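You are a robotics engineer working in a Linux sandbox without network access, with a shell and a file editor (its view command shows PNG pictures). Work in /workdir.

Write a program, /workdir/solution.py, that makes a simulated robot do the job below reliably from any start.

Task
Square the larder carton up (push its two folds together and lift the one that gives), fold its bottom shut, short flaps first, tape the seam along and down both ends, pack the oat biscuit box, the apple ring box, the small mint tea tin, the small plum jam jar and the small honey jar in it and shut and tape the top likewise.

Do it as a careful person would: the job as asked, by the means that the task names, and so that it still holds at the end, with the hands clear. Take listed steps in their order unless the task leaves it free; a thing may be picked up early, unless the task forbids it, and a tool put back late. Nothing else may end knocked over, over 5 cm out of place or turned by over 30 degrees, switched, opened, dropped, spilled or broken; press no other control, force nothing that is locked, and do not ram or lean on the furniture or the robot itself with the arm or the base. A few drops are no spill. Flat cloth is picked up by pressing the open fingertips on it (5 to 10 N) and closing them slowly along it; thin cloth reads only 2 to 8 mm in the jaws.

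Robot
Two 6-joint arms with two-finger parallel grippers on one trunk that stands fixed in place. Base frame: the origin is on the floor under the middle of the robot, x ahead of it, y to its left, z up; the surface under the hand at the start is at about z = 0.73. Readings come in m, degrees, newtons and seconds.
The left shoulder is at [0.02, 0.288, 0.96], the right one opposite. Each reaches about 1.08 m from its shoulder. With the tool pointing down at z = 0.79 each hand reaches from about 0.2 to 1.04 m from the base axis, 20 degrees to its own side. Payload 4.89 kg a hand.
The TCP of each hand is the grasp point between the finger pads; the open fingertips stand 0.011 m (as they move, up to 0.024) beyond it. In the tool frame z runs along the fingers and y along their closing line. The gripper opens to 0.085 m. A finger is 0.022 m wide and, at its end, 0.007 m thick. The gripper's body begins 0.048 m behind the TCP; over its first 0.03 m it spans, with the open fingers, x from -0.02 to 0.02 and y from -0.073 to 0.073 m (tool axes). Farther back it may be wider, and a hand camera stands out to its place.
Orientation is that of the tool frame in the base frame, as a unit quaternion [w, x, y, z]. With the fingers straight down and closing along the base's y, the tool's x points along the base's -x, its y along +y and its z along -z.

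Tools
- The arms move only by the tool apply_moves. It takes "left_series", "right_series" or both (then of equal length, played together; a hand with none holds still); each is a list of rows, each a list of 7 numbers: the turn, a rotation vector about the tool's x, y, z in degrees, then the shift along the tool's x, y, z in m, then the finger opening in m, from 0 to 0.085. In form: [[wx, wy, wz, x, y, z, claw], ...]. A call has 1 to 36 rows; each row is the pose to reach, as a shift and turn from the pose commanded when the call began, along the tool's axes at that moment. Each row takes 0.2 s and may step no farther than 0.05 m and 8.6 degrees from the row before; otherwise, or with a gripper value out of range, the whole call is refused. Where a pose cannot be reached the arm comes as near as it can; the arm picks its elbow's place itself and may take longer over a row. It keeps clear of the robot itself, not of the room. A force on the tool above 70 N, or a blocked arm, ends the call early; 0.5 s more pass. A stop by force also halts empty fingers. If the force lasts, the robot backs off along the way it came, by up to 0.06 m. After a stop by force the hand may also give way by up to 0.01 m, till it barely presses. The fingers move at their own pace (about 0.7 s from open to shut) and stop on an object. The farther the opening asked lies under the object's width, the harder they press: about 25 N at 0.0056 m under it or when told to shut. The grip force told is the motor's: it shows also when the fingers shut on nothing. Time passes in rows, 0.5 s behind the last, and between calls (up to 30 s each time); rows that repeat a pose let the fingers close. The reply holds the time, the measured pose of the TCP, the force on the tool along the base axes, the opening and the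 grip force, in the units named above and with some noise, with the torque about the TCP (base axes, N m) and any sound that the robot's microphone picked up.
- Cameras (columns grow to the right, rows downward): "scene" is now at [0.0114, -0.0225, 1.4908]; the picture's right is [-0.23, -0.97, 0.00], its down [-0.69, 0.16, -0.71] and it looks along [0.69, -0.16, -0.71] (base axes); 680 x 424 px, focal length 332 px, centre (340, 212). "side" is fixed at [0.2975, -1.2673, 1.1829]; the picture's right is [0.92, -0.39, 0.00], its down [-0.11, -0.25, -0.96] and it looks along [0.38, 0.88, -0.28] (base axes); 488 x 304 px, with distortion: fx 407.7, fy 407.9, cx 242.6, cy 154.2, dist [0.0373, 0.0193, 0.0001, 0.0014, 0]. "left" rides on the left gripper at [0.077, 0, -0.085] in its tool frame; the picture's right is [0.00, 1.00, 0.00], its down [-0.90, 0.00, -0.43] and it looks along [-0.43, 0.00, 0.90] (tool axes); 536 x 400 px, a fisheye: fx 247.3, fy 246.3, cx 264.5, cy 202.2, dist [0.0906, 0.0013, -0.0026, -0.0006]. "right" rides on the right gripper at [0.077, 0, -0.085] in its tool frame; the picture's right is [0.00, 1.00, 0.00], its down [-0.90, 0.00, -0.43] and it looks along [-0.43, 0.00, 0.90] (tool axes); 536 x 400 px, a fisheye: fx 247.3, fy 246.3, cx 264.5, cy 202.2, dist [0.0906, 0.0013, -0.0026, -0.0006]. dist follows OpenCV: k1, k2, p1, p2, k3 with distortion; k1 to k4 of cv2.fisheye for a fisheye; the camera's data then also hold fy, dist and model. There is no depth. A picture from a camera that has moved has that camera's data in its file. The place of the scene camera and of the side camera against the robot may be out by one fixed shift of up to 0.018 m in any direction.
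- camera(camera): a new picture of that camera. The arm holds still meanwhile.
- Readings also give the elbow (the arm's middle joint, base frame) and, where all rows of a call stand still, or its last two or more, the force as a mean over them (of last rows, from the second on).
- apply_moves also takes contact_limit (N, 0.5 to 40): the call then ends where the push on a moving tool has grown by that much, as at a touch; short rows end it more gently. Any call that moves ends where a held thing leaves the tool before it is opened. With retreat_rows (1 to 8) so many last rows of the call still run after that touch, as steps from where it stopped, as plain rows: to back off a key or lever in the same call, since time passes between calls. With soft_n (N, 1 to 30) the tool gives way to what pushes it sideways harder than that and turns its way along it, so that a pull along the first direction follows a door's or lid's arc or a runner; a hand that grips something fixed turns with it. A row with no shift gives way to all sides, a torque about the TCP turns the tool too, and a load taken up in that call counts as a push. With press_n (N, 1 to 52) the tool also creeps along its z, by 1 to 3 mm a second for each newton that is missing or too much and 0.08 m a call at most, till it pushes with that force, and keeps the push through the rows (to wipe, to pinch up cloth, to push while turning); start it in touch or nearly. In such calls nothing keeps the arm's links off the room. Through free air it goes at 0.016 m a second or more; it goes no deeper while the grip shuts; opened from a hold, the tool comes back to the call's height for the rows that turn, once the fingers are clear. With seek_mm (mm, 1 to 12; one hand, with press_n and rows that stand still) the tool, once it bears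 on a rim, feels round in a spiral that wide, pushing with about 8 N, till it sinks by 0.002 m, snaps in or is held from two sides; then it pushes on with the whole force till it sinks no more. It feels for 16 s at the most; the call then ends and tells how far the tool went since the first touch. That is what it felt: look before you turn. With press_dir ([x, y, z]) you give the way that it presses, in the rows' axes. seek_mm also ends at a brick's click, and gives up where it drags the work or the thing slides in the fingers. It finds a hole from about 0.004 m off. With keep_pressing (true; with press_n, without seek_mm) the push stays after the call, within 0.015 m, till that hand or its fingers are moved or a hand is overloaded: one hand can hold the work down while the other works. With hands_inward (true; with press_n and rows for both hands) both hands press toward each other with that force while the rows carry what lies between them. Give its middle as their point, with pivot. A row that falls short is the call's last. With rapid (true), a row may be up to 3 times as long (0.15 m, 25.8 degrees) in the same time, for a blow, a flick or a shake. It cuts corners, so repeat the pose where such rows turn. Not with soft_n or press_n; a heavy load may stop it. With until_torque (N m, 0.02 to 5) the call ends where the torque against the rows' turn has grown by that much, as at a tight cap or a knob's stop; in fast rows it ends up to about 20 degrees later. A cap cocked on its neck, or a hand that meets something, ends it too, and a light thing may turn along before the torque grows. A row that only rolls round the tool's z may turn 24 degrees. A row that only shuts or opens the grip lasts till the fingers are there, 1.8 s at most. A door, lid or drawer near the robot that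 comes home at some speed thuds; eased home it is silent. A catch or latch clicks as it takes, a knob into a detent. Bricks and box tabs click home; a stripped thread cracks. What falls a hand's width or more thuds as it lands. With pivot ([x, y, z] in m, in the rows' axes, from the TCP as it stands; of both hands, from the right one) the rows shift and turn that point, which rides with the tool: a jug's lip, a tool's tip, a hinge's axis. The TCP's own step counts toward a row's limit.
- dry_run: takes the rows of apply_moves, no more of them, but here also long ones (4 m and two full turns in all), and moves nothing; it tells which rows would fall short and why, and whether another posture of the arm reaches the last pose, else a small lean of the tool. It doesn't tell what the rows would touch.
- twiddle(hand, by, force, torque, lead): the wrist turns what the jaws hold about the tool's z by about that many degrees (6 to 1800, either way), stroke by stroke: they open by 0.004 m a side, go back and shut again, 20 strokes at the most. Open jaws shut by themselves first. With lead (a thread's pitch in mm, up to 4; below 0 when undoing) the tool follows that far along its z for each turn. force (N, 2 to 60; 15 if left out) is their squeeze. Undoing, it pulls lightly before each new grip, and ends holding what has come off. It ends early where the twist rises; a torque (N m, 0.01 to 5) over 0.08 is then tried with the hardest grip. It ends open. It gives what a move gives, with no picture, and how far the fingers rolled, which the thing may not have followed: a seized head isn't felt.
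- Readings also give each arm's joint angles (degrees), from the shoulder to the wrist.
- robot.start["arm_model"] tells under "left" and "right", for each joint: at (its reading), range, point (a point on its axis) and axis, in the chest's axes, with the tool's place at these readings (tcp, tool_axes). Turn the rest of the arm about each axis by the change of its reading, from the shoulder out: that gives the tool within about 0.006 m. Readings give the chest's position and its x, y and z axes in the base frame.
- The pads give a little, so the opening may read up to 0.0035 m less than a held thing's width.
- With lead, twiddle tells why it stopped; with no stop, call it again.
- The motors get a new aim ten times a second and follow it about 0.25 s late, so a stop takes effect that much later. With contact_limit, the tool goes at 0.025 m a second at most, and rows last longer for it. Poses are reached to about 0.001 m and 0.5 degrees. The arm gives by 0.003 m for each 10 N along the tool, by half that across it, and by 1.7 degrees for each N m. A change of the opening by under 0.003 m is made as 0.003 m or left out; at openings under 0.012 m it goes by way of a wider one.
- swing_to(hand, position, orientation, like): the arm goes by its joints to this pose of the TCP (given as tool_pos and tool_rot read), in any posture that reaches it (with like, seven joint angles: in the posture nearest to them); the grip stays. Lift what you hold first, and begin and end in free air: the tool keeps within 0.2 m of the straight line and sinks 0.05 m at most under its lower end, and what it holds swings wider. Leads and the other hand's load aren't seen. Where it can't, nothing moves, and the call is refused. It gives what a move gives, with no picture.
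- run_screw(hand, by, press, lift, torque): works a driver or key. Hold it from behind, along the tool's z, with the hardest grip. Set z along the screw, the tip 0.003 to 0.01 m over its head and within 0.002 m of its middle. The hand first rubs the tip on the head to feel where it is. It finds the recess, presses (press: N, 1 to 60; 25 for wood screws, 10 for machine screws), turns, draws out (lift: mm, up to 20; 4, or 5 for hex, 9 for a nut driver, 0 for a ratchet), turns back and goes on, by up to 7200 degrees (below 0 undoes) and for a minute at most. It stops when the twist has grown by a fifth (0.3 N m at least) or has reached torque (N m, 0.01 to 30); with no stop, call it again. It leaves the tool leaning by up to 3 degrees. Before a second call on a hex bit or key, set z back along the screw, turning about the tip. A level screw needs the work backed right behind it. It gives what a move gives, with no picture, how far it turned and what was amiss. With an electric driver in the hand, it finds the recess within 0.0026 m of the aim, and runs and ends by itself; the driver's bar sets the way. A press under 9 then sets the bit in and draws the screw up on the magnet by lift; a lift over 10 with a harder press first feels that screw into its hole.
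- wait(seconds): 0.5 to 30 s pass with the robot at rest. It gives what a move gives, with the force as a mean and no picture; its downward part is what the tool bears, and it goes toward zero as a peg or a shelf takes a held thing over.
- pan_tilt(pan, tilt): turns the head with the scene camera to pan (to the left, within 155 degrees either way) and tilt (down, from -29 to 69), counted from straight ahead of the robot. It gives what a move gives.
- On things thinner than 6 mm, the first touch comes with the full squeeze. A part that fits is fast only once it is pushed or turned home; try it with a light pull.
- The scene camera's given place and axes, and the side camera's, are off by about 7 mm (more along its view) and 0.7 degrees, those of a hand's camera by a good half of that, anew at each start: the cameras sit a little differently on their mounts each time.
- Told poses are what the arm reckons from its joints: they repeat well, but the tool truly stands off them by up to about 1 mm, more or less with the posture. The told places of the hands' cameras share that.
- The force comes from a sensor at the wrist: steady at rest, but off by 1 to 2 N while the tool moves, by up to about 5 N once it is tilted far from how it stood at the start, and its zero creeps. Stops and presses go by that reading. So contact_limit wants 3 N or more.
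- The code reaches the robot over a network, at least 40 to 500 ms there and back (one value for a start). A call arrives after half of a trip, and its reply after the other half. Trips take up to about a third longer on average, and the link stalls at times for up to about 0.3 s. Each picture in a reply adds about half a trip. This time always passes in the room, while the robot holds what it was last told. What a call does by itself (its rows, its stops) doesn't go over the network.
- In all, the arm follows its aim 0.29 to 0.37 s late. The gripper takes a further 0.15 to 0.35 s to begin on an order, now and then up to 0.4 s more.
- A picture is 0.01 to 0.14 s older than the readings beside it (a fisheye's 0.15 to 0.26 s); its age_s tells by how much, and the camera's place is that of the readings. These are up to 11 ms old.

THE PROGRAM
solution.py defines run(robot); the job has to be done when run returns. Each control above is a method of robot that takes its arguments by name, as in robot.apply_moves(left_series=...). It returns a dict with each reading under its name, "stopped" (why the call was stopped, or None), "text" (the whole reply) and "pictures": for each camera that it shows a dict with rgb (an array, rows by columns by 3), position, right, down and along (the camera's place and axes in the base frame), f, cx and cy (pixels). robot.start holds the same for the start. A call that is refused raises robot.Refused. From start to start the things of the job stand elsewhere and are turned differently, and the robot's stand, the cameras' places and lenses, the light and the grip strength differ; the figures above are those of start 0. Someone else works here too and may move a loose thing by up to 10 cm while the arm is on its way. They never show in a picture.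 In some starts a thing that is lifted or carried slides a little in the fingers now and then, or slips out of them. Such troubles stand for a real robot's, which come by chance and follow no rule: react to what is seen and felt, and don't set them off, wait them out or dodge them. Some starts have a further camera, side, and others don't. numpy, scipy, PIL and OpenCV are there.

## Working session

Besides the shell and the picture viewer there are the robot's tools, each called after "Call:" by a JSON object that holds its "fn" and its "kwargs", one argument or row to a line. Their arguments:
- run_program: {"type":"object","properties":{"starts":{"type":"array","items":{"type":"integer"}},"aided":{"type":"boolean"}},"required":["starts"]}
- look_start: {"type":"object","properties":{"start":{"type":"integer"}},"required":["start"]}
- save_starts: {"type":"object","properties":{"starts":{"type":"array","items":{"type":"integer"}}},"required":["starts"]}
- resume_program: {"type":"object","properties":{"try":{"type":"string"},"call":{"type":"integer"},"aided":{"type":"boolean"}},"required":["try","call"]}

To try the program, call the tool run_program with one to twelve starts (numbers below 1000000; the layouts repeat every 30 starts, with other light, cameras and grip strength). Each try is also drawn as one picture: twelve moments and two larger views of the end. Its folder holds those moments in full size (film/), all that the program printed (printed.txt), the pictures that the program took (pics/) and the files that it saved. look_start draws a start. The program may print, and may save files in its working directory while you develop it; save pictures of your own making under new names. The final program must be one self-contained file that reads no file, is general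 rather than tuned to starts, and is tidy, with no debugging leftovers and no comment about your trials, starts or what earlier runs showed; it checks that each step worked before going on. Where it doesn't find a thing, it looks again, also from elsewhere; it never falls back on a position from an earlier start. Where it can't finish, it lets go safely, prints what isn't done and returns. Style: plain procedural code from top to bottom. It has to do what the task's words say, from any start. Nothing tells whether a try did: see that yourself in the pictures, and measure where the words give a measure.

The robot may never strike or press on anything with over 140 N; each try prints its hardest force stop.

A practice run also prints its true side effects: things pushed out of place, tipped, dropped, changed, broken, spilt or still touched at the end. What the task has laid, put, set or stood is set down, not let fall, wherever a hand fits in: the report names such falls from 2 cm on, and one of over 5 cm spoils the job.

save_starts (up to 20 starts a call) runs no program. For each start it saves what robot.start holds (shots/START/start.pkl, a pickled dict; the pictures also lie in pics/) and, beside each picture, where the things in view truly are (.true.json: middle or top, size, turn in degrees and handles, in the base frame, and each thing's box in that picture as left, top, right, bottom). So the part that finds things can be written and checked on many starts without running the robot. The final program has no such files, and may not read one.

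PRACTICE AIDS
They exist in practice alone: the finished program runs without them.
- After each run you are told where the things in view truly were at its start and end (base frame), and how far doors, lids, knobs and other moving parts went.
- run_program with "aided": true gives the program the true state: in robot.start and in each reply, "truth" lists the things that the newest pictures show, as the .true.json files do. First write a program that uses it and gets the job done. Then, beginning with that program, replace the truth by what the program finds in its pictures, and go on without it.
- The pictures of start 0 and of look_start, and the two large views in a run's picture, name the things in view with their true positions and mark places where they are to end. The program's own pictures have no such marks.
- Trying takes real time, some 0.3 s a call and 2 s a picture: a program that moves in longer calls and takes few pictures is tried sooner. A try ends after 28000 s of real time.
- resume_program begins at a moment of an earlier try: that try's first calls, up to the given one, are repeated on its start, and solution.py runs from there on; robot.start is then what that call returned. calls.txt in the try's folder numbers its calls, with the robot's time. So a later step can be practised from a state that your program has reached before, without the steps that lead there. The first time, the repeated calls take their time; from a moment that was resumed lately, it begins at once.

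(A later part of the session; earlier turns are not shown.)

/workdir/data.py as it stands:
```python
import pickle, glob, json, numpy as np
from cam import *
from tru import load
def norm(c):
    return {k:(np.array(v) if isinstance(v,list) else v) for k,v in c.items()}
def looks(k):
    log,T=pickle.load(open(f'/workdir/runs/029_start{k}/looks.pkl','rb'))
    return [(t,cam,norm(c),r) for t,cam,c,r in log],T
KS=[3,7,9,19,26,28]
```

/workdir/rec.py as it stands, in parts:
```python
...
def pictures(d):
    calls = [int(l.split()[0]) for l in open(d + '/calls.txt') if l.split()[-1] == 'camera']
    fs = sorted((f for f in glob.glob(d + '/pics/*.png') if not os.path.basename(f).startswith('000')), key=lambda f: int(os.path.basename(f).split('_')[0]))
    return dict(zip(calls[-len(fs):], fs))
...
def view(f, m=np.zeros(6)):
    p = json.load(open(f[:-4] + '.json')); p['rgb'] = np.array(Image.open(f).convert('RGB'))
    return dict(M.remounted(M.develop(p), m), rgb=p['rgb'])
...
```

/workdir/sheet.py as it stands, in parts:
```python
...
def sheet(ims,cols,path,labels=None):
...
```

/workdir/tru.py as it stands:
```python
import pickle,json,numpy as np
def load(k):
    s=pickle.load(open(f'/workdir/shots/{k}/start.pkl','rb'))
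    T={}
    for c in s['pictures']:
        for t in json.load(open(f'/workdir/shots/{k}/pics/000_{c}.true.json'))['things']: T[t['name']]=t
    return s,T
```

```bash
cd /workdir; head -56 runs/062_start7/log.txt | cut -c1-200; grep -h "survey" runs/06[2]*/log.txt runs/05[3-7]*/log.txt | cut -c1-120 | sort -u -k6 | head -40
```

```text
== find the carton, the tape gun and the goods (call 0, 0s, cpu 0)
  #10 28s calibration: [0.8633 -0.3061 -95.5] [2.3 0.674 3.0] [-0.3595 0.375 0.0015] (0.9355 0.9403 0.7405) (0.9009 0.931 0.6699) 
  #13 36s survey: [0.9565 -0.6784 -7.0] [0.89 -0.34 -45.0] [0.8 -0.08 0.73] 
== square the carton up (call 13, 36s, cpu 6)
  #15 45s carton: [0.8632 -0.3068 -95.3] 0.8002 
     truth bbf=0 btf=0 bw=178 fbf=0 ftf=0 lbf=0 ltf=0 lw=2 rbf=-0 [0.863, -0.306, 0.732] -95.0 0
  #18 56s table: right 0.004499 
  #22 69s table: left 0.002983 
  #25 74s folds: 0.3666 
  #26 76s square: 2 0.024 25.1 [0.6 25.5 1.7] 
  #27 79s square: 2 0.03925 39.3 [2.5 40.4 1.7] 
  #28 82s square: 14 0.04242 41.9 [3.6 44.1 2.6] 
  #29 84s square: 26 0.01989 19.6 [2.4 23.7 1.0] 
  #30 88s square: 48 0.01491 16.6 [1.4 18.2 0.3] 
  #31 90s square: 70 0.01359 19.2 [1.7 16.5 -1.2] 
  #34 104s square: 92 0.01197 17.0 [0.8 -0.5 -0.2] 
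  #35 106s square: 104 0.009483 11.7 [0.5 -0.5 0] 
     moved arder carton by [-0.006 -0.058 0] to [0.857, -0.364, 0.732] -96.0 0
  #41 127s carton: [0.856 -0.3616 -95.5 84.8] 0.7215 
     truth bbf=0 btf=0 bw=94 lbf=0 ltf=0 lw=86 rbf=-0 rtf=-0 rw=86 [0.857, -0.364, 0.732] -96.0 0
== stand it bottom up (call 41, 127s, cpu 7)
  #43 130s carton: [0.8562 -0.3665 -95.5 86.8] 0.7336 
     truth bbf=0 btf=0 bw=94 lbf=0 ltf=0 lw=86 rbf=-0 rtf=-0 rw=86 [0.857, -0.364, 0.732] -96.0 0
  #48 146s pinch: 0.0053 [5.0 -3.4 16.1] 
  #50 159s hanging: [-0.3 0.3 0.7] 
     moved arder carton by [0.096 0.067 0.124] to [0.953, -0.297, 0.856] 135.0 90
  #55 168s carton: [0.8923 -0.3448 -44.0 9.1] 0.773 
     truth bbf=0 btf=-0 bw=97 fbf=0 lbf=0 lw=83 rbf=-0 rtf=-0 rw=83 [0.953, -0.297, 0.856] 135.0 90
== fold the bottom shut (call 55, 168s, cpu 9)
  #57 171s carton: [0.8933 -0.343 -44.3 8.5 -1.5 0.4195 1.4 -1.5] 0.7835 
     truth bbf=0 btf=-0 bw=97 fbf=0 lbf=0 lw=83 rbf=-0 rtf=-0 rw=83 [0.953, -0.297, 0.856] 135.0 90
  #62 207s short flaps: [3.9 -0.9 25.8] [1.1 0.4 5.3] 
  #68 229s carton: [0.8986 -0.3427 -44.5 3.7 69.5 62.4 1.9 -5.2] 0.8124 
     truth bbf=-1 btf=1 bw=93 fbf=-2 ftf=1 lbf=66 ltf=0 lw=87 rbf=60 [0.951, -0.293, 0.856] 135.0 90
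  #70 248s short flaps held: 3.6 [-0.3 -0.1 4.1] 
  #73 260s edge of a long flap: 11.8 [-2.1 1.4 11.2] 
  #74 264s long flap half shut: 8.4 [-3.7 1.1 7.8] 
  #76 272s long flap shut: 4.1 [-2.1 0.5 3.5] 
  #79 280s edge of a long flap: 10.5 [-0.1 0.7 9.9] 
  #80 281s edge of a long flap: 0.6 [-0.8 0.7 0] 
  #81 283s edge of a long flap: -0.6 [-0.4 0.9 -1.2] 
  #82 284s edge of a long flap: -0.3 [-1.0 0.6 -0.9] 
FAILED at #83 fold the bottom shut: Failed('edge of a long flap: the push is -0 N') @fold_flaps:885 fold_long_flaps:873 fold_long_flap:850 press_down:807
     moved arder carton by [0.004 0.007 0] to [0.955, -0.286, 0.856] 135.0 90
     truth bbf=-0 btf=-0 bw=92 fbf=46 lbf=89 lw=88 rbf=84 rtf=-0 rw=88 [0.955, -0.286, 0.856] 135.0 90
  #91 306s carton: [0.899 -0.3377 -45.3 3.8 86.2 84.6 47.4 -1.3] 0.8641 
     truth bbf=-0 btf=-0 bw=92 fbf=46 lbf=89 lw=88 rbf=84 rtf=-0 rw=88 [0.955, -0.286, 0.856] 135.0 90
  #95 332s edge of a long flap: 11.4 [0.5 0.3 11.2] 
  #96 340s long flap half shut: 5.2 [-0.3 0.1 5.0] 
  #97 345s long flap shut: 4.3 [1.7 1.4 4.1] 
  #101 361s carton: [0.8953 -0.3388 -46.2 1.9 93.4 88.8 44.1 48.7] 0.9378 
     truth bbf=48 btf=1 bw=91 fbf=43 lbf=87 lw=89 rbf=88 rtf=-0 rw=89 [0.952, -0.286, 0.856] 134.0 90
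== tape the bottom (call 101, 361s, cpu 42)
  #103 371s carton: [0.8957 -0.3388 -46.2 44.3 48.3] 0.9026 
     truth bbf=48 btf=1 bw=91 fbf=43 lbf=87 lw=89 rbf=88 rtf=-0 rw=89 [0.952, -0.286, 0.856] 134.0 90
  #107 393s long flaps held: 17.6 [-0.5 0.2 16.7] 
  #13 34s survey: [0.8793 -0.581 -0.0709] [0.84 -0.31 -45.0] [0.8526 0.091 0] 
  #13 37s survey: [0.752 -0.5457 -0.2468] [0.74 -0.12 -45.0] [0.8123 0.1723 0] 
  #13 36s survey: [0.7272 -0.6321 -0.6302] [0.69 -0.26 -45.0] [0.7859 0.0634 0] 
  #13 38s survey: [0.7527 -0.5473 -0.8912] [0.74 -0.19 -45.0] [0.804 0.174 0] 
  #13 34s survey: [0.8288 -0.5269 -1.1] [0.79 -0.23 -45.0] [0.7486 0.1467 0] 
  #13 36s survey: [0.7878 -0.5904 -1.2] [0.74 -0.19 -45.0] [0.82 0.22 0.73] 
  #13 36s survey: [0.8197 -0.5748 -1.7] [0.79 -0.25 -45.0] [0.8503 0.1083 0] 
  #13 40s survey: [0.9457 -0.719 -14.1] [0.88 -0.29 -45.0] [0.92 -0.02 0.73] 
  #13 40s survey: [0.9456 -0.7192 -14.2] [0.88 -0.29 -45.0] [0.9519 0.0358 0] 
  #13 36s survey: [0.8378 -0.5943 -15.0] [0.79 -0.27 -45.0] [0.8207 0.15 0] 
  #13 34s survey: [0.8533 -0.5383 -16.2] [0.84 -0.17 -45.0] [0.9531 0.1531 0] 
  #13 35s survey: [0.8561 -0.5401 -16.3] [0.84 -0.23 -45.0] [0.9487 0.1542 0] 
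  #13 36s survey: [0.8564 -0.5402 -16.3] [0.84 -0.23 -45.0] [1.0 0.17 0.73] 
  #13 37s survey: [0.9016 -0.4911 -19.0] [0.84 -0.17 -45.0] [0.903 0.2411 0] 
  #13 36s survey: [0.9019 -0.4909 -19.1] [0.84 -0.17 -45.0] [0.9064 0.2336 0] 
  #13 37s survey: [0.8578 -0.7031 -2.5] [0.79 -0.29 -45.0] [0.8939 0.0255 0] 
  #13 36s survey: [0.8504 -0.6344 -21.7] [0.79 -0.28 -45.0] [0.8813 0.1004 0] 
  #13 36s survey: [0.8509 -0.6344 -21.8] [0.79 -0.28 -45.0] [0.8813 0.1004 0] 
  #13 37s survey: [0.8284 -0.6336 -3.3] [0.79 -0.27 -45.0] [0.8842 0.06 0] 
  #13 35s survey: [0.9 -0.5414 -3.6] [0.84 -0.19 -45.0] [0.8665 0.2316 0] 
  #13 39s survey: [0.859 -0.7056 -3.8] [0.79 -0.29 -45.0] [0.87 0.09 0.73] 
  #13 35s survey: [0.7671 -0.6668 -4.5] [0.73 -0.25 -45.0] [0.806 0.036 0] 
  #13 35s survey: [0.9542 -0.6763 -4.9] [0.89 -0.34 -45.0] [0.798 -0.0615 0] 
  #13 36s survey: [0.769 -0.668 -5.0] [0.73 -0.25 -45.0] [0.8061 0.038 0] 
  #13 37s survey: [0.7683 -0.6681 -5.0] [0.73 -0.25 -45.0] [0.85 -0.02 0.73] 
  #13 34s survey: [0.896 -0.5389 -5.5] [0.84 -0.1 -45.0] [0.8677 0.2303 0] 
  #13 36s survey: [0.9565 -0.6784 -7.0] [0.89 -0.34 -45.0] [0.8 -0.08 0.73] 
  #13 36s survey: [0.957 -0.6789 -7.1] [0.89 -0.34 -45.0] [0.798 -0.0615 0] 
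  #13 37s survey: [0.8997 -0.6341 -8.0] [0.84 -0.24 -45.0] [0.9017 0.1015 0] 
  #13 34s survey: [0.657 -0.6111 -9.2] [0.65 -0.14 -45.0] [0.8203 0.0834 0] 
  #13 39s survey: [0.8331 -0.681 0.1513] [0.79 -0.29 -45.0] [0.8285 0.025 0] 
  #13 35s survey: [0.7839 -0.587 0.1961] [0.74 -0.19 -45.0] [0.7868 0.1524 0] 
  #13 33s survey: [0.8232 -0.6309 0.4121] [0.79 -0.23 -45.0] [0.9035 0.0426 0] 
  #13 36s survey: [0.7852 -0.6832 0.5236] [0.74 -0.33 -45.0] [0.7363 -0.0067 0] 
  #13 36s survey: [0.8292 -0.5285 0.8072] [0.79 -0.23 -45.0] [0.72 0.1 0.73] 
  #13 38s survey: [0.7612 -0.5957 0.8647] [0.74 -0.27 -45.0] [0.84 0.18 0.73] 
  #13 35s survey: [0.7825 -0.5355 0.8858] [0.73 -0.1 -45.0] [0.8651 0.2074 0] 
  #13 37s survey: [0.761 -0.5953 0.9105] [0.74 -0.27 -45.0] [0.835 0.1179 0] 
  #13 37s survey: [0.7603 -0.5962 0.9198] [0.74 -0.27 -45.0] [0.8351 0.1185 0] 
  #13 36s survey: [0.8144 -0.5813 2.1] [0.79 -0.24 -45.0] [0.7733 0.1509 0] 
```

View /workdir/runs/062_start7/o_167_fail_scene.png

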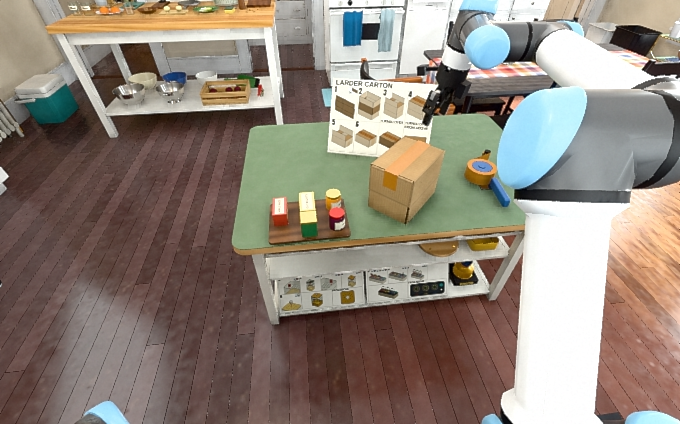

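```bash
cd /workdir; cat fake.py; cat fakeall.sh
```

```text
"""Offline: play the whole job on nominal poses, report reach and clearance."""
import sys, re, pickle, types, traceback, numpy as np
from tru import load
from data import norm
src = open('main.py').read()
src = re.sub(r"raise Failed\((?!f?'the [^\n]*(cannot reach|out of reach))", "(", src).replace("> highest +", "> 1 + highest +").replace("nudge(hand, -0.035 * UP, step=0.002", "nudge(hand, -0.048 * UP, step=0.002").replace("eased = squeeze + ", "eased = squeeze + 0 * ").replace("excess = np.dot(", "excess = 0 * np.dot(0 * normal, normal) * np.dot(").replace("normal) - push\n", "normal)\n").replace("if 'snap' in STATE['heard']:", "if lean == 42:")
M = types.ModuleType('M'); exec(compile(src, 'main.py', 'exec'), M.__dict__)
from numpy import array as A
S = M.STATE; UP = M.UP
C, L = pickle.load(open('coarse.pkl', 'rb')), pickle.load(open('leaf.pkl', 'rb'))
LIM = A([[-170, 170], [-95, 112], [8, 164], [-66, 273], [8, 170], [-175, 175]])
W = {}
def spheres(hand, aim):
    q = M.joints_for(hand, *aim[:2]); side = np.sign(M.BASE[hand][1]); z = aim[1][:, 2]
    out, across = M.rot(UP, -side * q[0]).T[:2]; ac = -side * across
    el = M.BASE[hand] + 0.425 * (M.sin(q[1]) * out + M.cos(q[1]) * UP)
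    w1 = el + 0.392 * (M.sin(q[1] + q[2]) * out + M.cos(q[1] + q[2]) * UP)
    w2 = w1 + 0.134 * ac; w3 = aim[0] - 0.242 * z; link = (w3 - w2) / 0.1
    seg = lambda a, b, n, r, nm: [(p, r, nm) for p in np.linspace(a, b, n)]
    P = seg(el, w1, 10, 0.04, 'fore') + seg(w1 - 0.015 * ac, w2, 5, 0.041, 'w1') + seg(w2 - 0.02 * link, w3, 4, 0.041, 'w2') + seg(w3 - 0.02 * z, aim[0] - 0.135 * z, 5, 0.04, 'w3')
    h = aim[2] / 2
    for nm, pts in (('tip', M.box([-.011, .011], [-h - .007, h + .007], [0.011 if h > .035 else 0.02])), ('joint', M.box([-.012, .012], [-h - .031, h + .031], [-.028])),
                    ('knuckle', M.box([-.018, .018], [-.068, 0, .068], [-.076])), ('cam', M.box([.068, .1], [-.018, .018], [-.085, -.115])), ('back', M.box([-.057], [-.018, .018], [-.085, -.12]))):
        P += [(p, 0, nm) for p in aim[0] + pts @ aim[1].T]
    return A([p for p, _, _ in P]), A([r for _, r, _ in P]), [n for _, _, n in P]
def boxdist(P, c, R, half):
    d = np.abs((P - c) @ R) - half
    return np.linalg.norm(np.maximum(d, 0), axis=1) + np.minimum(d.max(1), 0)
def flag(key, val):
    key = (W['step'],) + key
    if key not in W['out'] or val < W['out'][key][0]: W['out'][key] = (val, W['line'])
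def check(hands):
    sp = {}
    for h in ('left', 'right'):
        q = M.joints_for(h, *S[h][:2])
        if q is None: flag((h, 'FAR'), -1); return
        m = np.minimum(q - LIM[:, 0], LIM[:, 1] - q)
        if h in hands:
            if m.min() < 1: flag((h, f'LIMIT{m.argmin()}'), m.min() / 1000)
            if h in W['q'] and np.abs(q - W['q'][h]).max() > 40: flag((h, f'JUMP{np.abs(q - W["q"][h]).argmax()}'), -1)
        W['q'][h] = q
        sp[h] = spheres(h, S[h])
    for h in hands:
        P, r, nm = sp[h]; tips = A([n in ('tip',) for n in nm]); fingers = A([n in ('tip', 'joint') for n in nm])
        obs = {'table': np.where(M.distance_to(W['table']['top'], P) < r + 0.02, P[:, 2] - 0.73 + tips * 0.1 + 0.005, 1)}
        lp = L[W['k']]
        obs['leaf'] = boxdist(P, M.placed([0, 0.0725, 0.13], lp), M.rot(UP, lp[2]) @ M.rot(M.X, -29), A([0.212, 0.003, 0.15]))
        for n, t in W['goods'].items():
            p, st, half = t['pose'], t['stand'], t['size'] / 2
            obs[n.split()[0]] = boxdist(P, M.placed([0, 0, st + half[2]], p), M.rot(UP, p[2]), half) + (0.1 * fingers if W['step'].startswith('pack') else 0)
        if not (W['step'].startswith('tape') and h == 'right'):
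            g = S['gun']; Rg = M.rot(UP, g[2]); Q = P - M.placed([0.036, 0.008, 0], g)
            obs['gun'] = np.minimum.reduce([np.hypot(np.maximum(np.hypot(Q[:, 0], Q[:, 1]) - 0.054, 0), np.maximum(Q[:, 2] - 0.058, 0)), boxdist(P, M.placed([-0.09, -0.017, 0.029], g), Rg, A([0.063, 0.011, 0.02])), boxdist(P, M.placed([0.115, -0.04, 0.029], g), Rg, A([0.04, 0.022, 0.029]))])
        if W['step'].startswith(('tape', 'fold')) or W['step'].startswith('pack'):
            c = S['carton']; top = 0.18 if 'bottom' in W['step'] or 'pack' in W['step'] else 0.108
            d = boxdist(P, M.placed([0, 0, top / 2], c), M.rot(UP, c[2]), A([0.113, 0.078, top / 2])) + 0.1 * tips
            obs['carton'] = d + 0.1 * fingers * ('fold' in W['step'])
            if 'pack' in W['step']:
                obs['carton'] = np.minimum.reduce([boxdist(P, M.placed([sx * 0.1117, sy * 0.0767, 0.09], c), M.rot(UP, c[2]), A([0.0017 if sx else 0.11, 0.0017 if sy else 0.075, 0.0895])) for sx, sy in ((1, 0), (-1, 0), (0, 1), (0, -1))])
        o = 'left' if h == 'right' else 'right'
        obs['arm'] = (np.linalg.norm(P[:, None] - sp[o][0], axis=2) - sp[o][1]).min(1) - 0.01
        for n, d in obs.items():
            d = d - r
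            if d.min() < W['tol']: flag((h, nm[d.argmin()], n), d.min())
def play(way, step=0.04, turn=8.0, hold=0, touch=None, **kw):
    st = traceback.extract_stack(); W['line'] = next(f'{f.name}:{f.lineno}' for f in st[::-1][1:] if f.name not in ('move', 'nudge', 'travel', 'set_jaws', 'park')) + ('T' if any(f.name == 'travel' for f in st) else '')
    rows = M.rows_along(way, step, turn)
    W['time'] += 0.2 * (len(rows) + hold) + 0.8
    if touch and step <= 0.002: rows = rows[:max(1, len(rows) // 2)]
    for i, row in enumerate(rows):
        S.update(row)
        if step > 0.01 or i % 3 == 0 or i == len(rows) - 1: check(list(row))
    for h in way[0]: S['reply'][h + '_width'] = S[h][2]
    S['heard'] += 'rip snap' if abs(W.get('lean', 0)) < 99 else ''
    return bool(touch and step <= 0.002)
M.play = play
M.force = lambda h: np.zeros(3)
M.snap = lambda c: W['view']
M.read_aim = lambda h: S[h]
M.search = lambda view, body, guess, *a: (A(guess, float), 1.0)
M.polish = lambda f, start, steps: A(start, float)
M.gun_in_hand = lambda: True
M.seam_offset = lambda *a: 0
M.check_tape = lambda end: M.find_carton(M.partial(M.standing_carton, end, 0, 90, 90, 90, 90))
M.press_down = lambda *a: np.zeros(3)
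def fit_carton(view, shape, angles):
    n = W.setdefault('folds', {}).get(W['step'], 0)
    want = [(0, 0, 0, 0, 0), (0, 66, 66, 0, 0), (0, 86, 86, 46, 46)][min(n, 2)] if len(angles) == 5 else angles
    return (1.0 if tuple(want) == tuple(angles) else 0.9), np.append(S['carton'], angles)
M.fit_carton = fit_carton
for nm in ('fold_short_flaps', 'fold_long_flaps'):
    def wrap(*a, f=getattr(M, nm)):
        W['folds'][W['step']] = W['folds'].get(W['step'], 0) + 1
        f(*a)
    setattr(M, nm, wrap)
tm0 = M.table_map
def table_map(view):
    t = tm0(view)
    if W.get('step', '').startswith('pack'):
        f = C[W['k']][0]; l = (t['grid'] - [*f[:2], 0]) @ M.rot(UP, f[2])
        t['bare'] = t['bare'] | ((np.abs(l[..., 0] - 0.074) < 0.21) & (np.abs(l[..., 1]) < 0.15) & t['top'])
        c = S['carton']
        for share in np.linspace(0, 0.18 / 0.76, 8):
            l = (t['grid'] + share * (view['eye'] - t['grid']) - [*c[:2], 0]) @ M.rot(UP, c[2])
            t['bare'] &= ~((np.abs(l[..., 0]) < 0.116) & (np.abs(l[..., 1]) < 0.082))
    return t
M.table_map = table_map
M.calibrate0 = M.calibrate
M.find_goods = lambda view, names, near: {n: W['goods'][n] for n in names if n in W['goods']}
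M.blotted = lambda view, points: view
M.match = lambda view, thing, *a: thing
pick0, let_go0 = M.pick, M.let_go
def pick(hand, thing, grip):
    W['goods'].pop(thing['name'], None); W['log'].append(f"{thing['name'][:3]}:{hand[0]}{grip}")
    return pick0(hand, thing, grip)
M.pick = pick
mv0 = M.move_to_bare_table
def mv(thing, table):
    ok = mv0(thing, table)
    if ok: W['goods'][thing['name']] = S['goods'][thing['name']]
    return ok
M.move_to_bare_table = mv
def job(k, tol=0.005, only=None):
    s, T = load(k); W.update(k=k, folds={}, out={}, q={}, step='survey', tol=tol, time=0, log=[])
    W['view'] = M.develop(norm(s['pictures']['scene'])); W['table'] = M.table_map(W['view'])
    W['goods'] = {w['name']: dict(w, pose=A([*t['centre'][:2], t['yaw'] * (w['turn'] > 0)]), stand=0.01, score=1) for w in M.UPRIGHT for m, t in T.items() if m.endswith(w['name']) and 'goal' not in m}
    S.clear(); S.update({'put down': {}, 'heard': '', 'tabs': set(), 'push': 43, 'shoves': [], 'goods': {}, 'gun offset': np.zeros(3), 'robot': None, 'reply': dict(s), 'laden': [], 'scene shift': np.zeros(3), 'mount': {c: np.zeros(6) for c in ('scene', 'left', 'right')}})
    for h in M.BASE:
        w, x, y, z = s[h + '_tool_rot']; S[h] = A(s[h + '_tool_pos']), M.Rotation.from_quat([x, y, z, w]).as_matrix(), 0.085
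    S['gun'] = C[k][1]
    M.find_on_table = lambda name, *a: (M.park('left', 'right'), C[k][0] if 'carton' in name else C[k][1])[1]
    M.agreement = lambda *a: 1.0
    errs = []
    import time; t0 = time.process_time()
    for name, step in M.STEPS:
        W['step'] = name
        try: step()
        except M.Failed as e:
            errs.append(f'{name}: {e} @' + ' '.join(f'{f.name}:{f.lineno}' for f in traceback.extract_tb(e.__traceback__)[2:-1]))
            if name.startswith('stand'): S['carton'] = S['work']
    print(f"--- {k} work {S['work'].round(2)} t={W['time']:.0f} cpu={time.process_time() - t0:.0f}", len(W['log']), *[l for l in W['log'] if '0.008' in l or re.search(r', -?20, ', l) or re.search(r', -?4[08], ', l)])
    for e in errs: print('    !!', e)
    for key, (v, line) in W['out'].items():
        if not (key[0].startswith('pack') and key[-1] == 'carton' and v > -0.0025) and not errs and key[0] != 'tape the top': print('      ', *key, f'{v * 1000:.0f}', line)
if __name__ == '__main__':
    for k in map(int, sys.argv[1:]) if sys.argv[1:] else range(30): job(k)
#!/bin/sh
seq 0 29 | xargs -P 2 -n 3 python3 fake.py > /tmp/fake.txt 2>&1
python3 - <<'E'
import re
t=open('/tmp/fake.txt').read()
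b=sorted(re.split(r'(?m)^(?=--- )',t)[1:], key=lambda x:int(x.split()[1]))
print(re.sub(r' +',' ',''.join(x if x.count('\n')>1 else x.replace('\n',' ') for x in b).replace('-45. ','').replace('work ',''))[:7000])
E
```

```bash
cd /workdir; grep -n -A45 "pack the plum" runs/062_start13/log.txt | cut -c1-240 | head -90; cat runs/062_start13/printed.txt | tail -12
```

```text
147:== pack the plum jam jar (call 259, 919s, cpu 102)
148-     moved mint tea tin by [-0.076 -0.304 -0.006] to [0.764, -0.159, 0.768] 135.0 0
149-  #262 930s carton: [0.7389 -0.1868 -45.0] 0.8967 
150-     truth bbf=90 btf=0 bw=90 ftf=1 ltf=0 lw=90 rbf=90 rtf=-0 rw=90 [0.792, -0.132, 0.782] -45.0 90
151-  #264 936s goods: {plum :([0.8079 0.2302 0] 0.01 0.062 0.9994), honey:([0.7143 0.2102 0] 0.01 0.062 0.8633)} 
152-  #266 941s goods: {plum :([0.8084 0.2311 0] 0.01 0.062 0.9499), honey:([0.7146 0.2101 0] 0.01 0.062 0.8735)} 
153-  #267 949s arrived: right [-2.2 -0.0135 1.6] [0.2732 0.1917 0.2876] 
154-  #269 950s close look: plum jam jar [0.8053 0.2308 0] [-0.0031 -0.0003 0] 1.0 0.01 (210 24 0 0.02) 
155-     truth small plum jam jar [0.807, 0.23, 0.771] -168.0
156-  #272 957s grip: 0.0516 29.3 
157-  #274 STOP stopped in row 5 (right hand): the held thing left the tool; the commanded pose is now the measured one
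158:FAILED at #274 pack the plum jam jar: Failed('it slipped out of the fingers') @pack:1370 pack_first:1360 put_in_carton:1304 travel:247 move:213 play:206
159-     moved plum jam jar by [-0.007 -0.081 -0.005] to [0.8, 0.149, 0.766] 141.0 90
160-     moved plum jam jar by [0.008 -0.006 0] to [0.808, 0.143, 0.766] -39.0 90
161-     truth fbf=90 ftf=1 lbf=90 ltf=0 lw=90 [0.792, -0.132, 0.782] -45.0 90
162-  #281 976s carton: [0.7387 -0.1871 -44.9] 0.9081  heard: thud
163-     truth bbf=90 btf=0 bw=90 ftf=1 ltf=0 lw=90 rbf=90 rtf=-0 rw=90 [0.792, -0.132, 0.782] -45.0 90
164-  #283 981s goods: {plum :([0.7153 0.2097 0] 0.01 0.062 0.9617)} 
165-  #285 988s goods: {honey:([0.7153 0.2105 0] 0.01 0.062 0.9538), plum :([0.8089 0.1431 50.3] 0.01 0.052 0.7114)} 
166-  #288 1000s goods: {plum :([0.7145 0.2091 0] 0.01 0.062 0.9955)} 
167-  #290 1008s goods: {honey:([0.7136 0.2086 0] 0.01 0.062 0.9482), plum :([0.8077 0.1419 50.4] 0.01 0.052 0.7052)} 
168-  #293 1022s goods: {plum :([0.8081 0.1424 52.2] 0.01 0.052 0.7165)} 
169-  #295 1029s goods: {honey:([0.7157 0.2106 0] 0.01 0.062 0.6824), plum :([0.8093 0.1433 51.2] 0.01 0.052 0.6782)} 
170-  #297 1036s goods: {plum :([0.8079 0.1432 53.3] 0.01 0.052 0.8263)} 
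171-  #299 1043s goods: {plum :([0.7154 0.2099 0] 0.01 0.062 0.9522), honey:([0.8093 0.1432 51.1] 0.01 0.052 0.6745)} 
172-  #301 1051s goods: {honey:([0.7155 0.2108 -0] 0.01 0.062 0.8735), plum :([0.8069 0.1442 53.1] 0.01 0.052 0.5834)} 
173-  #303 1056s goods: {plum :([0.7155 0.21 -0] 0.01 0.062 0.9416)} 
174-  #305 1064s goods: {honey:([0.7156 0.2098 0] 0.01 0.062 0.9304), plum :([0.8085 0.143 49.9] 0.01 0.052 0.7247)} 
175-  #307 1069s goods: {plum :([0.7156 0.2101 0] 0.01 0.062 0.953), honey:([0.8097 0.1433 51.2] 0.01 0.052 0.6705)} 
176-  #309 1076s goods: {} 
177-  #311 1084s goods: {plum :([0.7159 0.2098 0] 0.01 0.062 0.9674), honey:([0.8255 0.1321 0] 0.01 0.062 0.649)} 
178-  #313 1092s goods: {honey:([0.7155 0.2108 -0] 0.01 0.062 0.932), plum :([0.8091 0.1432 49.9] 0.01 0.052 0.7041)} 
179-  #315 1098s goods: {honey:([1.3 -0.0506 0] 0 0.062 0.6959)} 
180-  #317 1106s goods: {} 
181-  #319 1115s goods: {} 
182:FAILED at #319 pack the plum jam jar: Failed('the plum jam jar is not to be seen') @pack:1370 pack_first:1357 look_at_goods:1209
183-     truth btf=0 bw=90 fbf=90 ftf=1 ltf=0 rbf=90 rtf=-0 rw=90 [0.792, -0.132, 0.782] -45.0 90
184-  #326 1132s carton: [0.7387 -0.187 -45.0] 0.9018 
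185-     truth bbf=90 btf=0 bw=90 ftf=1 ltf=0 lw=90 rbf=90 rtf=-0 rw=90 [0.792, -0.132, 0.782] -45.0 90
186-  #328 1138s goods: {honey:([0.7152 0.2106 -0] 0.01 0.062 0.9247), plum :([0.809 0.1432 50.0] 0.01 0.052 0.6764)} 
187-  #330 1143s goods: {plum :([0.7158 0.2099 -0] 0.01 0.062 0.9664)} 
188-  #333 1162s goods: {honey:([0.7136 0.2086 0] 0.01 0.062 0.9451), plum :([0.8077 0.1419 49.8] 0.01 0.052 0.7218)} 
189-  #335 1168s goods: {plum :([0.7144 0.2094 0] 0.01 0.062 0.9734)} 
190-  #338 1181s goods: {honey:([0.7152 0.211 0] 0.01 0.062 0.7919)} 
191-  #340 1187s goods: {plum :([0.7144 0.2091 0] 0.01 0.062 0.8516)} 
192-  #342 1194s goods: {honey:([0.7155 0.2107 0] 0.01 0.062 0.9561), plum :([0.8093 0.1431 50.0] 0.01 0.052 0.7178)} 
193-  #344 1200s goods: {honey:([0.7137 0.2108 0] 0.01 0.062 0.9708)} 
194-  #346 1206s goods: {plum :([0.8079 0.1409 50.2] 0.01 0.052 0.6356)} 
195-  #348 1213s goods: {plum :([0.7157 0.2097 0] 0.01 0.062 0.7416), honey:([0.8093 0.1434 50.5] 0.01 0.052 0.6662)} 
196-  #350 1220s goods: {plum :([0.7159 0.2092 0] 0.01 0.062 0.7954), honey:([0.8095 0.1437 51.3] 0.01 0.052 0.5985)} 
197-  #352 1227s goods: {honey:([0.7155 0.2107 0] 0.01 0.062 0.9514), plum :([0.8092 0.1431 50.4] 0.01 0.052 0.7054)} 
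198-  #354 1233s goods: {} 
199-  #356 1240s goods: {} 
200:FAILED at #356 pack the plum jam jar: Failed('the plum jam jar is not to be seen') @pack:1370 pack_first:1357 look_at_goods:1209
201-     truth btf=0 bw=90 fbf=90 ftf=1 ltf=0 lw=90 rbf=90 rtf=-0 rw=90 [0.792, -0.132, 0.782] -45.0 90
202-  #363 1258s carton: [0.7387 -0.1872 -44.9] 0.9052 
203-     truth bbf=90 btf=0 bw=90 ftf=1 ltf=0 lw=90 rbf=90 rtf=-0 rw=90 [0.792, -0.132, 0.782] -45.0 90
204-  #365 1263s goods: {honey:([0.7153 0.2105 0] 0.01 0.062 0.9466), plum :([0.8091 0.143 50.1] 0.01 0.052 0.7108)} 
205-  #367 1268s goods: {plum :([0.7158 0.2096 -0] 0.01 0.062 0.9669), honey:([0.8095 0.1432 51.1] 0.01 0.052 0.6735)} 
206-  #370 1287s goods: {honey:([0.714 0.2087 0] 0.01 0.062 0.9747), plum :([0.8078 0.1416 50.0] 0.01 0.052 0.7102)} 
207-  #372 1292s goods: {plum :([0.7144 0.2093 0] 0.01 0.062 0.9797)} 
208-  #375 1305s goods: {honey:([0.7153 0.2112 0] 0.01 0.062 0.7497)} 
209-  #377 1312s goods: {plum :([0.7144 0.2091 0] 0.01 0.062 0.8475)} 
210-  #379 1318s goods: {honey:([0.7153 0.2106 0] 0.01 0.062 0.9079), plum :([0.809 0.1431 50.4] 0.01 0.052 0.6878)} 
211-  #381 1324s goods: {honey:([0.7136 0.2103 0] 0.01 0.062 0.9693)} 
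212-  #383 1330s goods: {} 
213-  #385 1337s goods: {plum :([0.7155 0.2099 0] 0.01 0.062 0.9756)} 
214-  #387 1344s goods: {honey:([0.7154 0.2104 0] 0.01 0.062 0.9445), plum :([0.809 0.143 50.3] 0.01 0.052 0.7219)} 
215-  #389 1350s goods: {} 
216-  #391 1357s goods: {} 
217:FAILED at #391 pack the plum jam jar: Failed('the plum jam jar is not to be seen') @pack:1370 pack_first:1357 look_at_goods:1209
218-     truth btf=0 bw=90 fbf=90 ftf=1 ltf=0 lw=90 rbf=90 rtf=-0 rw=90 [0.792, -0.132, 0.782] -45.0 90
#102 tape the bottom: it slipped out of the fingers
#274 pack the plum jam jar: it slipped out of the fingers
#319 pack the plum jam jar: the plum jam jar is not to be seen
#356 pack the plum jam jar: the plum jam jar is not to be seen
#391 pack the plum jam jar: the plum jam jar is not to be seen
GAVE UP pack the plum jam jar
```

```bash
cd /workdir; cat rec.py; cat sheet.py; cat t_laid.py; cat t_goods.py; ls runs/062_start13/pics | head -100 | tr '\n' ' '
```

```text
"""Offline access to the pictures and log of a run."""
import glob, json, os, re, numpy as np
from PIL import Image
import main as M
A = np.array
def pictures(d):
    calls = [int(l.split()[0]) for l in open(d + '/calls.txt') if l.split()[-1] == 'camera']
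    fs = sorted((f for f in glob.glob(d + '/pics/*.png') if not os.path.basename(f).startswith('000')), key=lambda f: int(os.path.basename(f).split('_')[0]))
    return dict(zip(calls[-len(fs):], fs))
def nums(s): return A([float(x) for x in re.findall(r'-?\d+\.?\d*(?:e-?\d+)?', s)])
def mount(d):
    for l in open(d + '/log.txt'):
        if 'calibration' in l: v = nums(l.split('calibration:')[1]); m = np.append(v[3:6] / 1000, v[6:9])
    return m
def view(f, m=np.zeros(6)):
    p = json.load(open(f[:-4] + '.json')); p['rgb'] = np.array(Image.open(f).convert('RGB'))
    return dict(M.remounted(M.develop(p), m), rgb=p['rgb'])
def entries(d, tag):
    L = open(d + '/log.txt').read().split('\n'); step = ''
    for i, l in enumerate(L):
        if l.startswith('=='): step = l[3:].split(' (')[0] if 'gun in hand' not in l else step
        m = re.match(r' +#(\d+) \d+s ' + tag + r': (.*)', l)
        if m: yield int(m.group(1)), step, m.group(2), L[i + 1]
import pickle,sys,numpy as np
from PIL import Image,ImageDraw
def sheet(ims,cols,path,labels=None):
    w=max(i.width for i in ims);h=max(i.height for i in ims)
    rows=(len(ims)+cols-1)//cols
    S=Image.new('RGB',(w*cols,h*rows))
    for k,i in enumerate(ims):
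        S.paste(i,((k%cols)*w,(k//cols)*h))
        if labels:
            d=ImageDraw.Draw(S); d.rectangle(((k%cols)*w,(k//cols)*h,(k%cols)*w+6*len(str(labels[k]))+6,(k//cols)*h+12),fill=(0,0,0)); d.text(((k%cols)*w+3,(k//cols)*h+1),str(labels[k]),fill=(255,255,0))
    S.save(path)
import pickle, numpy as np, main as M, time
for k in (2, 18, 19):
    log, m, c = pickle.load(open(f'runs/061_start{k}/laid.pkl', 'rb'))
    for i, (p, t) in enumerate(log):
        T = {n: x for n in M.PLACES for x in (t['things'] if isinstance(t, dict) else t) if x['name'].endswith(n) and 'goal' not in x['name']}
        v = M.remounted(M.develop(p), m); near = v['eye'] + v['axes'][:, 2] * 0.26
        t0 = time.process_time(); f = M.find_goods(v, list(M.PLACES), near)
        out = []
        for n in M.PLACES:
            x, g = T.get(n), f.get(n)
            if x and x['tilt'] > 45 and np.linalg.norm(np.subtract(x['centre'][:2], near[:2])) < 0.16 or g and (not x or np.linalg.norm(g['pose'][:2] - x['centre'][:2]) > 0.004):
                out.append(f"{n[:3]} " + ('MISSED' if not g else f"{'FALSE' if not x else np.round((g['pose'][:2] - x['centre'][:2]) * 1000)} yaw {g['pose'][2]:.0f}/{x and x['yaw']} h{g['size'][2]} s{g['stand']} {g['score']:.2f}"))
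        print(k, i, f'{time.process_time() - t0:.0f}s', ' | '.join(out), flush=True)
import sys, glob, re, json, time, pickle, numpy as np, rec, main as M
A = np.array
FULL = {n[:5]: n for n in M.PLACES}
def one(d):
    out = []
    P = rec.pictures(d); m = rec.mount(d)
    carton = None; ents = sorted([(n, 'c', s, t) for n, s, t, _ in rec.entries(d, 'carton')] + [(n, 'g', s, t) for n, s, t, _ in rec.entries(d, 'goods')])
    centre = rec.nums(next(rec.entries(d, 'survey'))[2])[6:9]
    for n, kind, step, text in ents:
        if kind == 'c': carton = rec.nums(text)[:3]; continue
        names = list(M.PLACES); names = names[names.index(step[9:]):]
        old = {FULL[k]: rec.nums(v) for k, v in re.findall(r'([a-z ]{5}):\(\(([^)]*\)[^)]*)\)', text)}
        v = rec.view(P[n], m); t0 = time.process_time()
        new = M.find_goods(M.blotted(v, M.placed(M.corners_of(M.standing_carton('top')), carton)), names, centre)
        for name in names:
            o, t = old.get(name), new.get(name)
            if o is None and t is None: out.append(f'{d[5:]} #{n} {name[:5]} neither'); continue
            if o is None or t is None or (np.linalg.norm(o[:2] - t["pose"][:2]) > 0.003 and o[0] < 1) or t["score"] < 0.8 or o[3] != t['stand']:
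                out.append(f"{d[5:]} #{n} {name[:5]} old {None if o is None else o.round(3).tolist()} new {t and (t['pose'].round(3).tolist(), float(t['stand']), t['size'][2].item(), round(float(t['score']), 2))}")
    return out
if __name__ == '__main__':
    from multiprocessing import Pool
    with Pool(2) as p:
        for o in p.imap(one, [d for d in sorted(glob.glob(sys.argv[1])) if 'goods:' in open(d + '/log.txt').read()]):
            for l in o: print(l, flush=True)
000_left.json 000_left.png 000_right.json 000_right.png 000_scene.json 000_scene.png 000_side.json 000_side.png 004_scene.json 004_scene.png 007_right.json 007_right.png 010_right.json 010_right.png 014_right.json 014_right.png 017_scene.json 017_scene.png 018_scene.json 018_scene.png 021_right.json 021_right.png 058_right.json 058_right.png 061_right.json 061_right.png 077_right.json 077_right.png 079_right.json 079_right.png 093_right.json 093_right.png 118_right.json 118_right.png 120_right.json 120_right.png 128_right.json 128_right.png 130_right.json 130_right.png 136_scene.json 136_scene.png 137_left.json 137_left.png 138_right.json 138_right.png 145_right.json 145_right.png 153_right.json 153_right.png 155_right.json 155_right.png 159_right.json 159_right.png 168_right.json 168_right.png 170_left.json 170_left.png 208_right.json 208_right.png 217_right.json 217_right.png 218_right.json 218_right.png 220_right.json 220_right.png 233_right.json 233_right.png 235_right.json 235_right.png 248_right.json 248_right.png 251_right.json 251_right.png 253_right.json 253_right.png 255_right.json 255_right.png 258_right.json 258_right.png 273_right.json 273_right.png 275_right.json 275_right.png 277_right.json 277_right.png 291_right.json 291_right.png 293_right.json 293_right.png 296_right.json 296_right.png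 311_right.json 311_right.png 313_right.json 313_right.png 315_right.json 315_right.png 319_right.json 319_right.png 
```

```bash
cd /workdir; cat > /tmp/s.py <<'E'
import sys; sys.path.insert(0,'/workdir')
import rec, numpy as np
from PIL import Image
from sheet import sheet
d='runs/062_start13'; P=rec.pictures(d)
ims=[];lab=[]
for n in (283,285,288,297):
    im=Image.open(P[n]).convert('RGB'); v=rec.view(P[n]); 
    ims.append(im); lab.append(n)
sheet(ims,2,'/tmp/v.png',lab)
E
python /tmp/s.py; tail -45 runs/062_start26/log.txt | cut -c1-200 | head -30
```

```text
  #193 731s grip: 0.048 15.1 
  #198 751s set: oat biscuit box True [-0.0018 -0.0032 -0.0003] [-1.3 -0.1 1.2] 
== pack the apple ring box (call 201, 758s, cpu 67)
     moved  biscuit box by [-0.098 -0.314 -0.003] to [0.818, -0.268, 0.758] -45.0 0
  #204 769s carton: [0.8697 -0.2817 -45.1] 0.9211 
     truth bbf=90 btf=0 bw=90 ftf=1 lbf=90 ltf=0 lw=90 rtf=-0 rw=90 [0.925, -0.225, 0.782] -45.0 90
  #206 774s goods: {apple:([0.9413 -0.0448 1.8] 0.01 0.05 0.9883), plum :([0.9074 0.1345 0] 0.01 0.062 0.8143), mint :([1.0 0.0469 2.2] 0.01 0.068 0.7312)} 
  #208 792s close look: apple ring box [0.9454 -0.0428 1.6] [0.0041 0.002 -0.1281] 0.8765 0.01 (180 18 0 0.02) 
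     truth apple ring box [0.941, -0.043, 0.765] -178.0
  #211 799s grip: 0.0445 19.9 
  #216 818s set: apple ring box True [-0.0019 -0.0021 -0.0002] [-0.1 1.0 0.1] 
== pack the mint tea tin (call 219, 825s, cpu 79)
     moved ple ring box by [-0.056 -0.294 -0.003] to [0.885, -0.337, 0.762] 135.0 0
  #221 830s carton: [0.8698 -0.2818 -45.1] 0.9119 
     truth bbf=90 btf=0 bw=90 ftf=1 lbf=90 ltf=0 lw=90 rtf=-0 rw=90 [0.925, -0.225, 0.782] -45.0 90
  #223 835s goods: {plum :([1.0 0.1375 0] 0.01 0.062 1), mint :([1.0 0.0475 3.0] 0.01 0.068 0.9981), honey:([0.9071 0.1349 0] 0.01 0.062 0.9917)} 
  #227 852s close look: mint tea tin [1.0 0.0523 2.0] [-0.0016 0.0048 -0.9983] 0.6726 0.01 (180 40 0 0.02) 
     truth small mint tea tin [1.019, 0.05, 0.774] -178.0
  #230 859s grip: 0.0509 42.6 
  #232 STOP stopped in row 5 (left hand): the held thing left the tool; the commanded pose is now the measured one
FAILED at #232 pack the mint tea tin: Failed('it slipped out of the fingers') @pack:1370 pack_first:1363 make_way:1343 <genexpr>:1343 move_to_bare_table:1332 set_down:1284 travel:247 move:213 play:206
     moved mint tea tin by [0.091 0.042 -0.019] to [1.11, 0.092, 0.755] -166.0 90
     truth btf=0 fbf=90 ftf=1 lbf=90 ltf=0 lw=90 rtf=-0 [0.925, -0.225, 0.782] -45.0 90
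  #239 879s carton: [0.87 -0.2817 -45.1] 0.914  heard: thud
     truth bbf=90 btf=0 bw=90 ftf=1 ltf=0 lw=90 rbf=90 rtf=-0 rw=90 [0.925, -0.225, 0.782] -45.0 90
  #241 885s goods: {plum :([1.0 0.1374 -0] 0.01 0.062 0.9992), honey:([0.9071 0.1349 0] 0.01 0.062 0.9911), mint :([1.1 0.089 14.7] 0 0.051 0.8527)} 
  #243 893s goods: {plum :([1.0 0.1376 0] 0.01 0.062 0.9991), honey:([0.907 0.1347 0] 0.01 0.062 0.9444), mint :([1.1 0.0896 15.5] 0 0.051 0.8707)} 
  #247 914s close look: plum jam jar [1.0 0.1406 0] [-0.0013 0.003 0] 0.9767 0.01 (165 24 0 0.02) 
     truth small plum jam jar [1.002, 0.139, 0.771] -178.0
  #250 921s grip: 0.0515 42.2 
```

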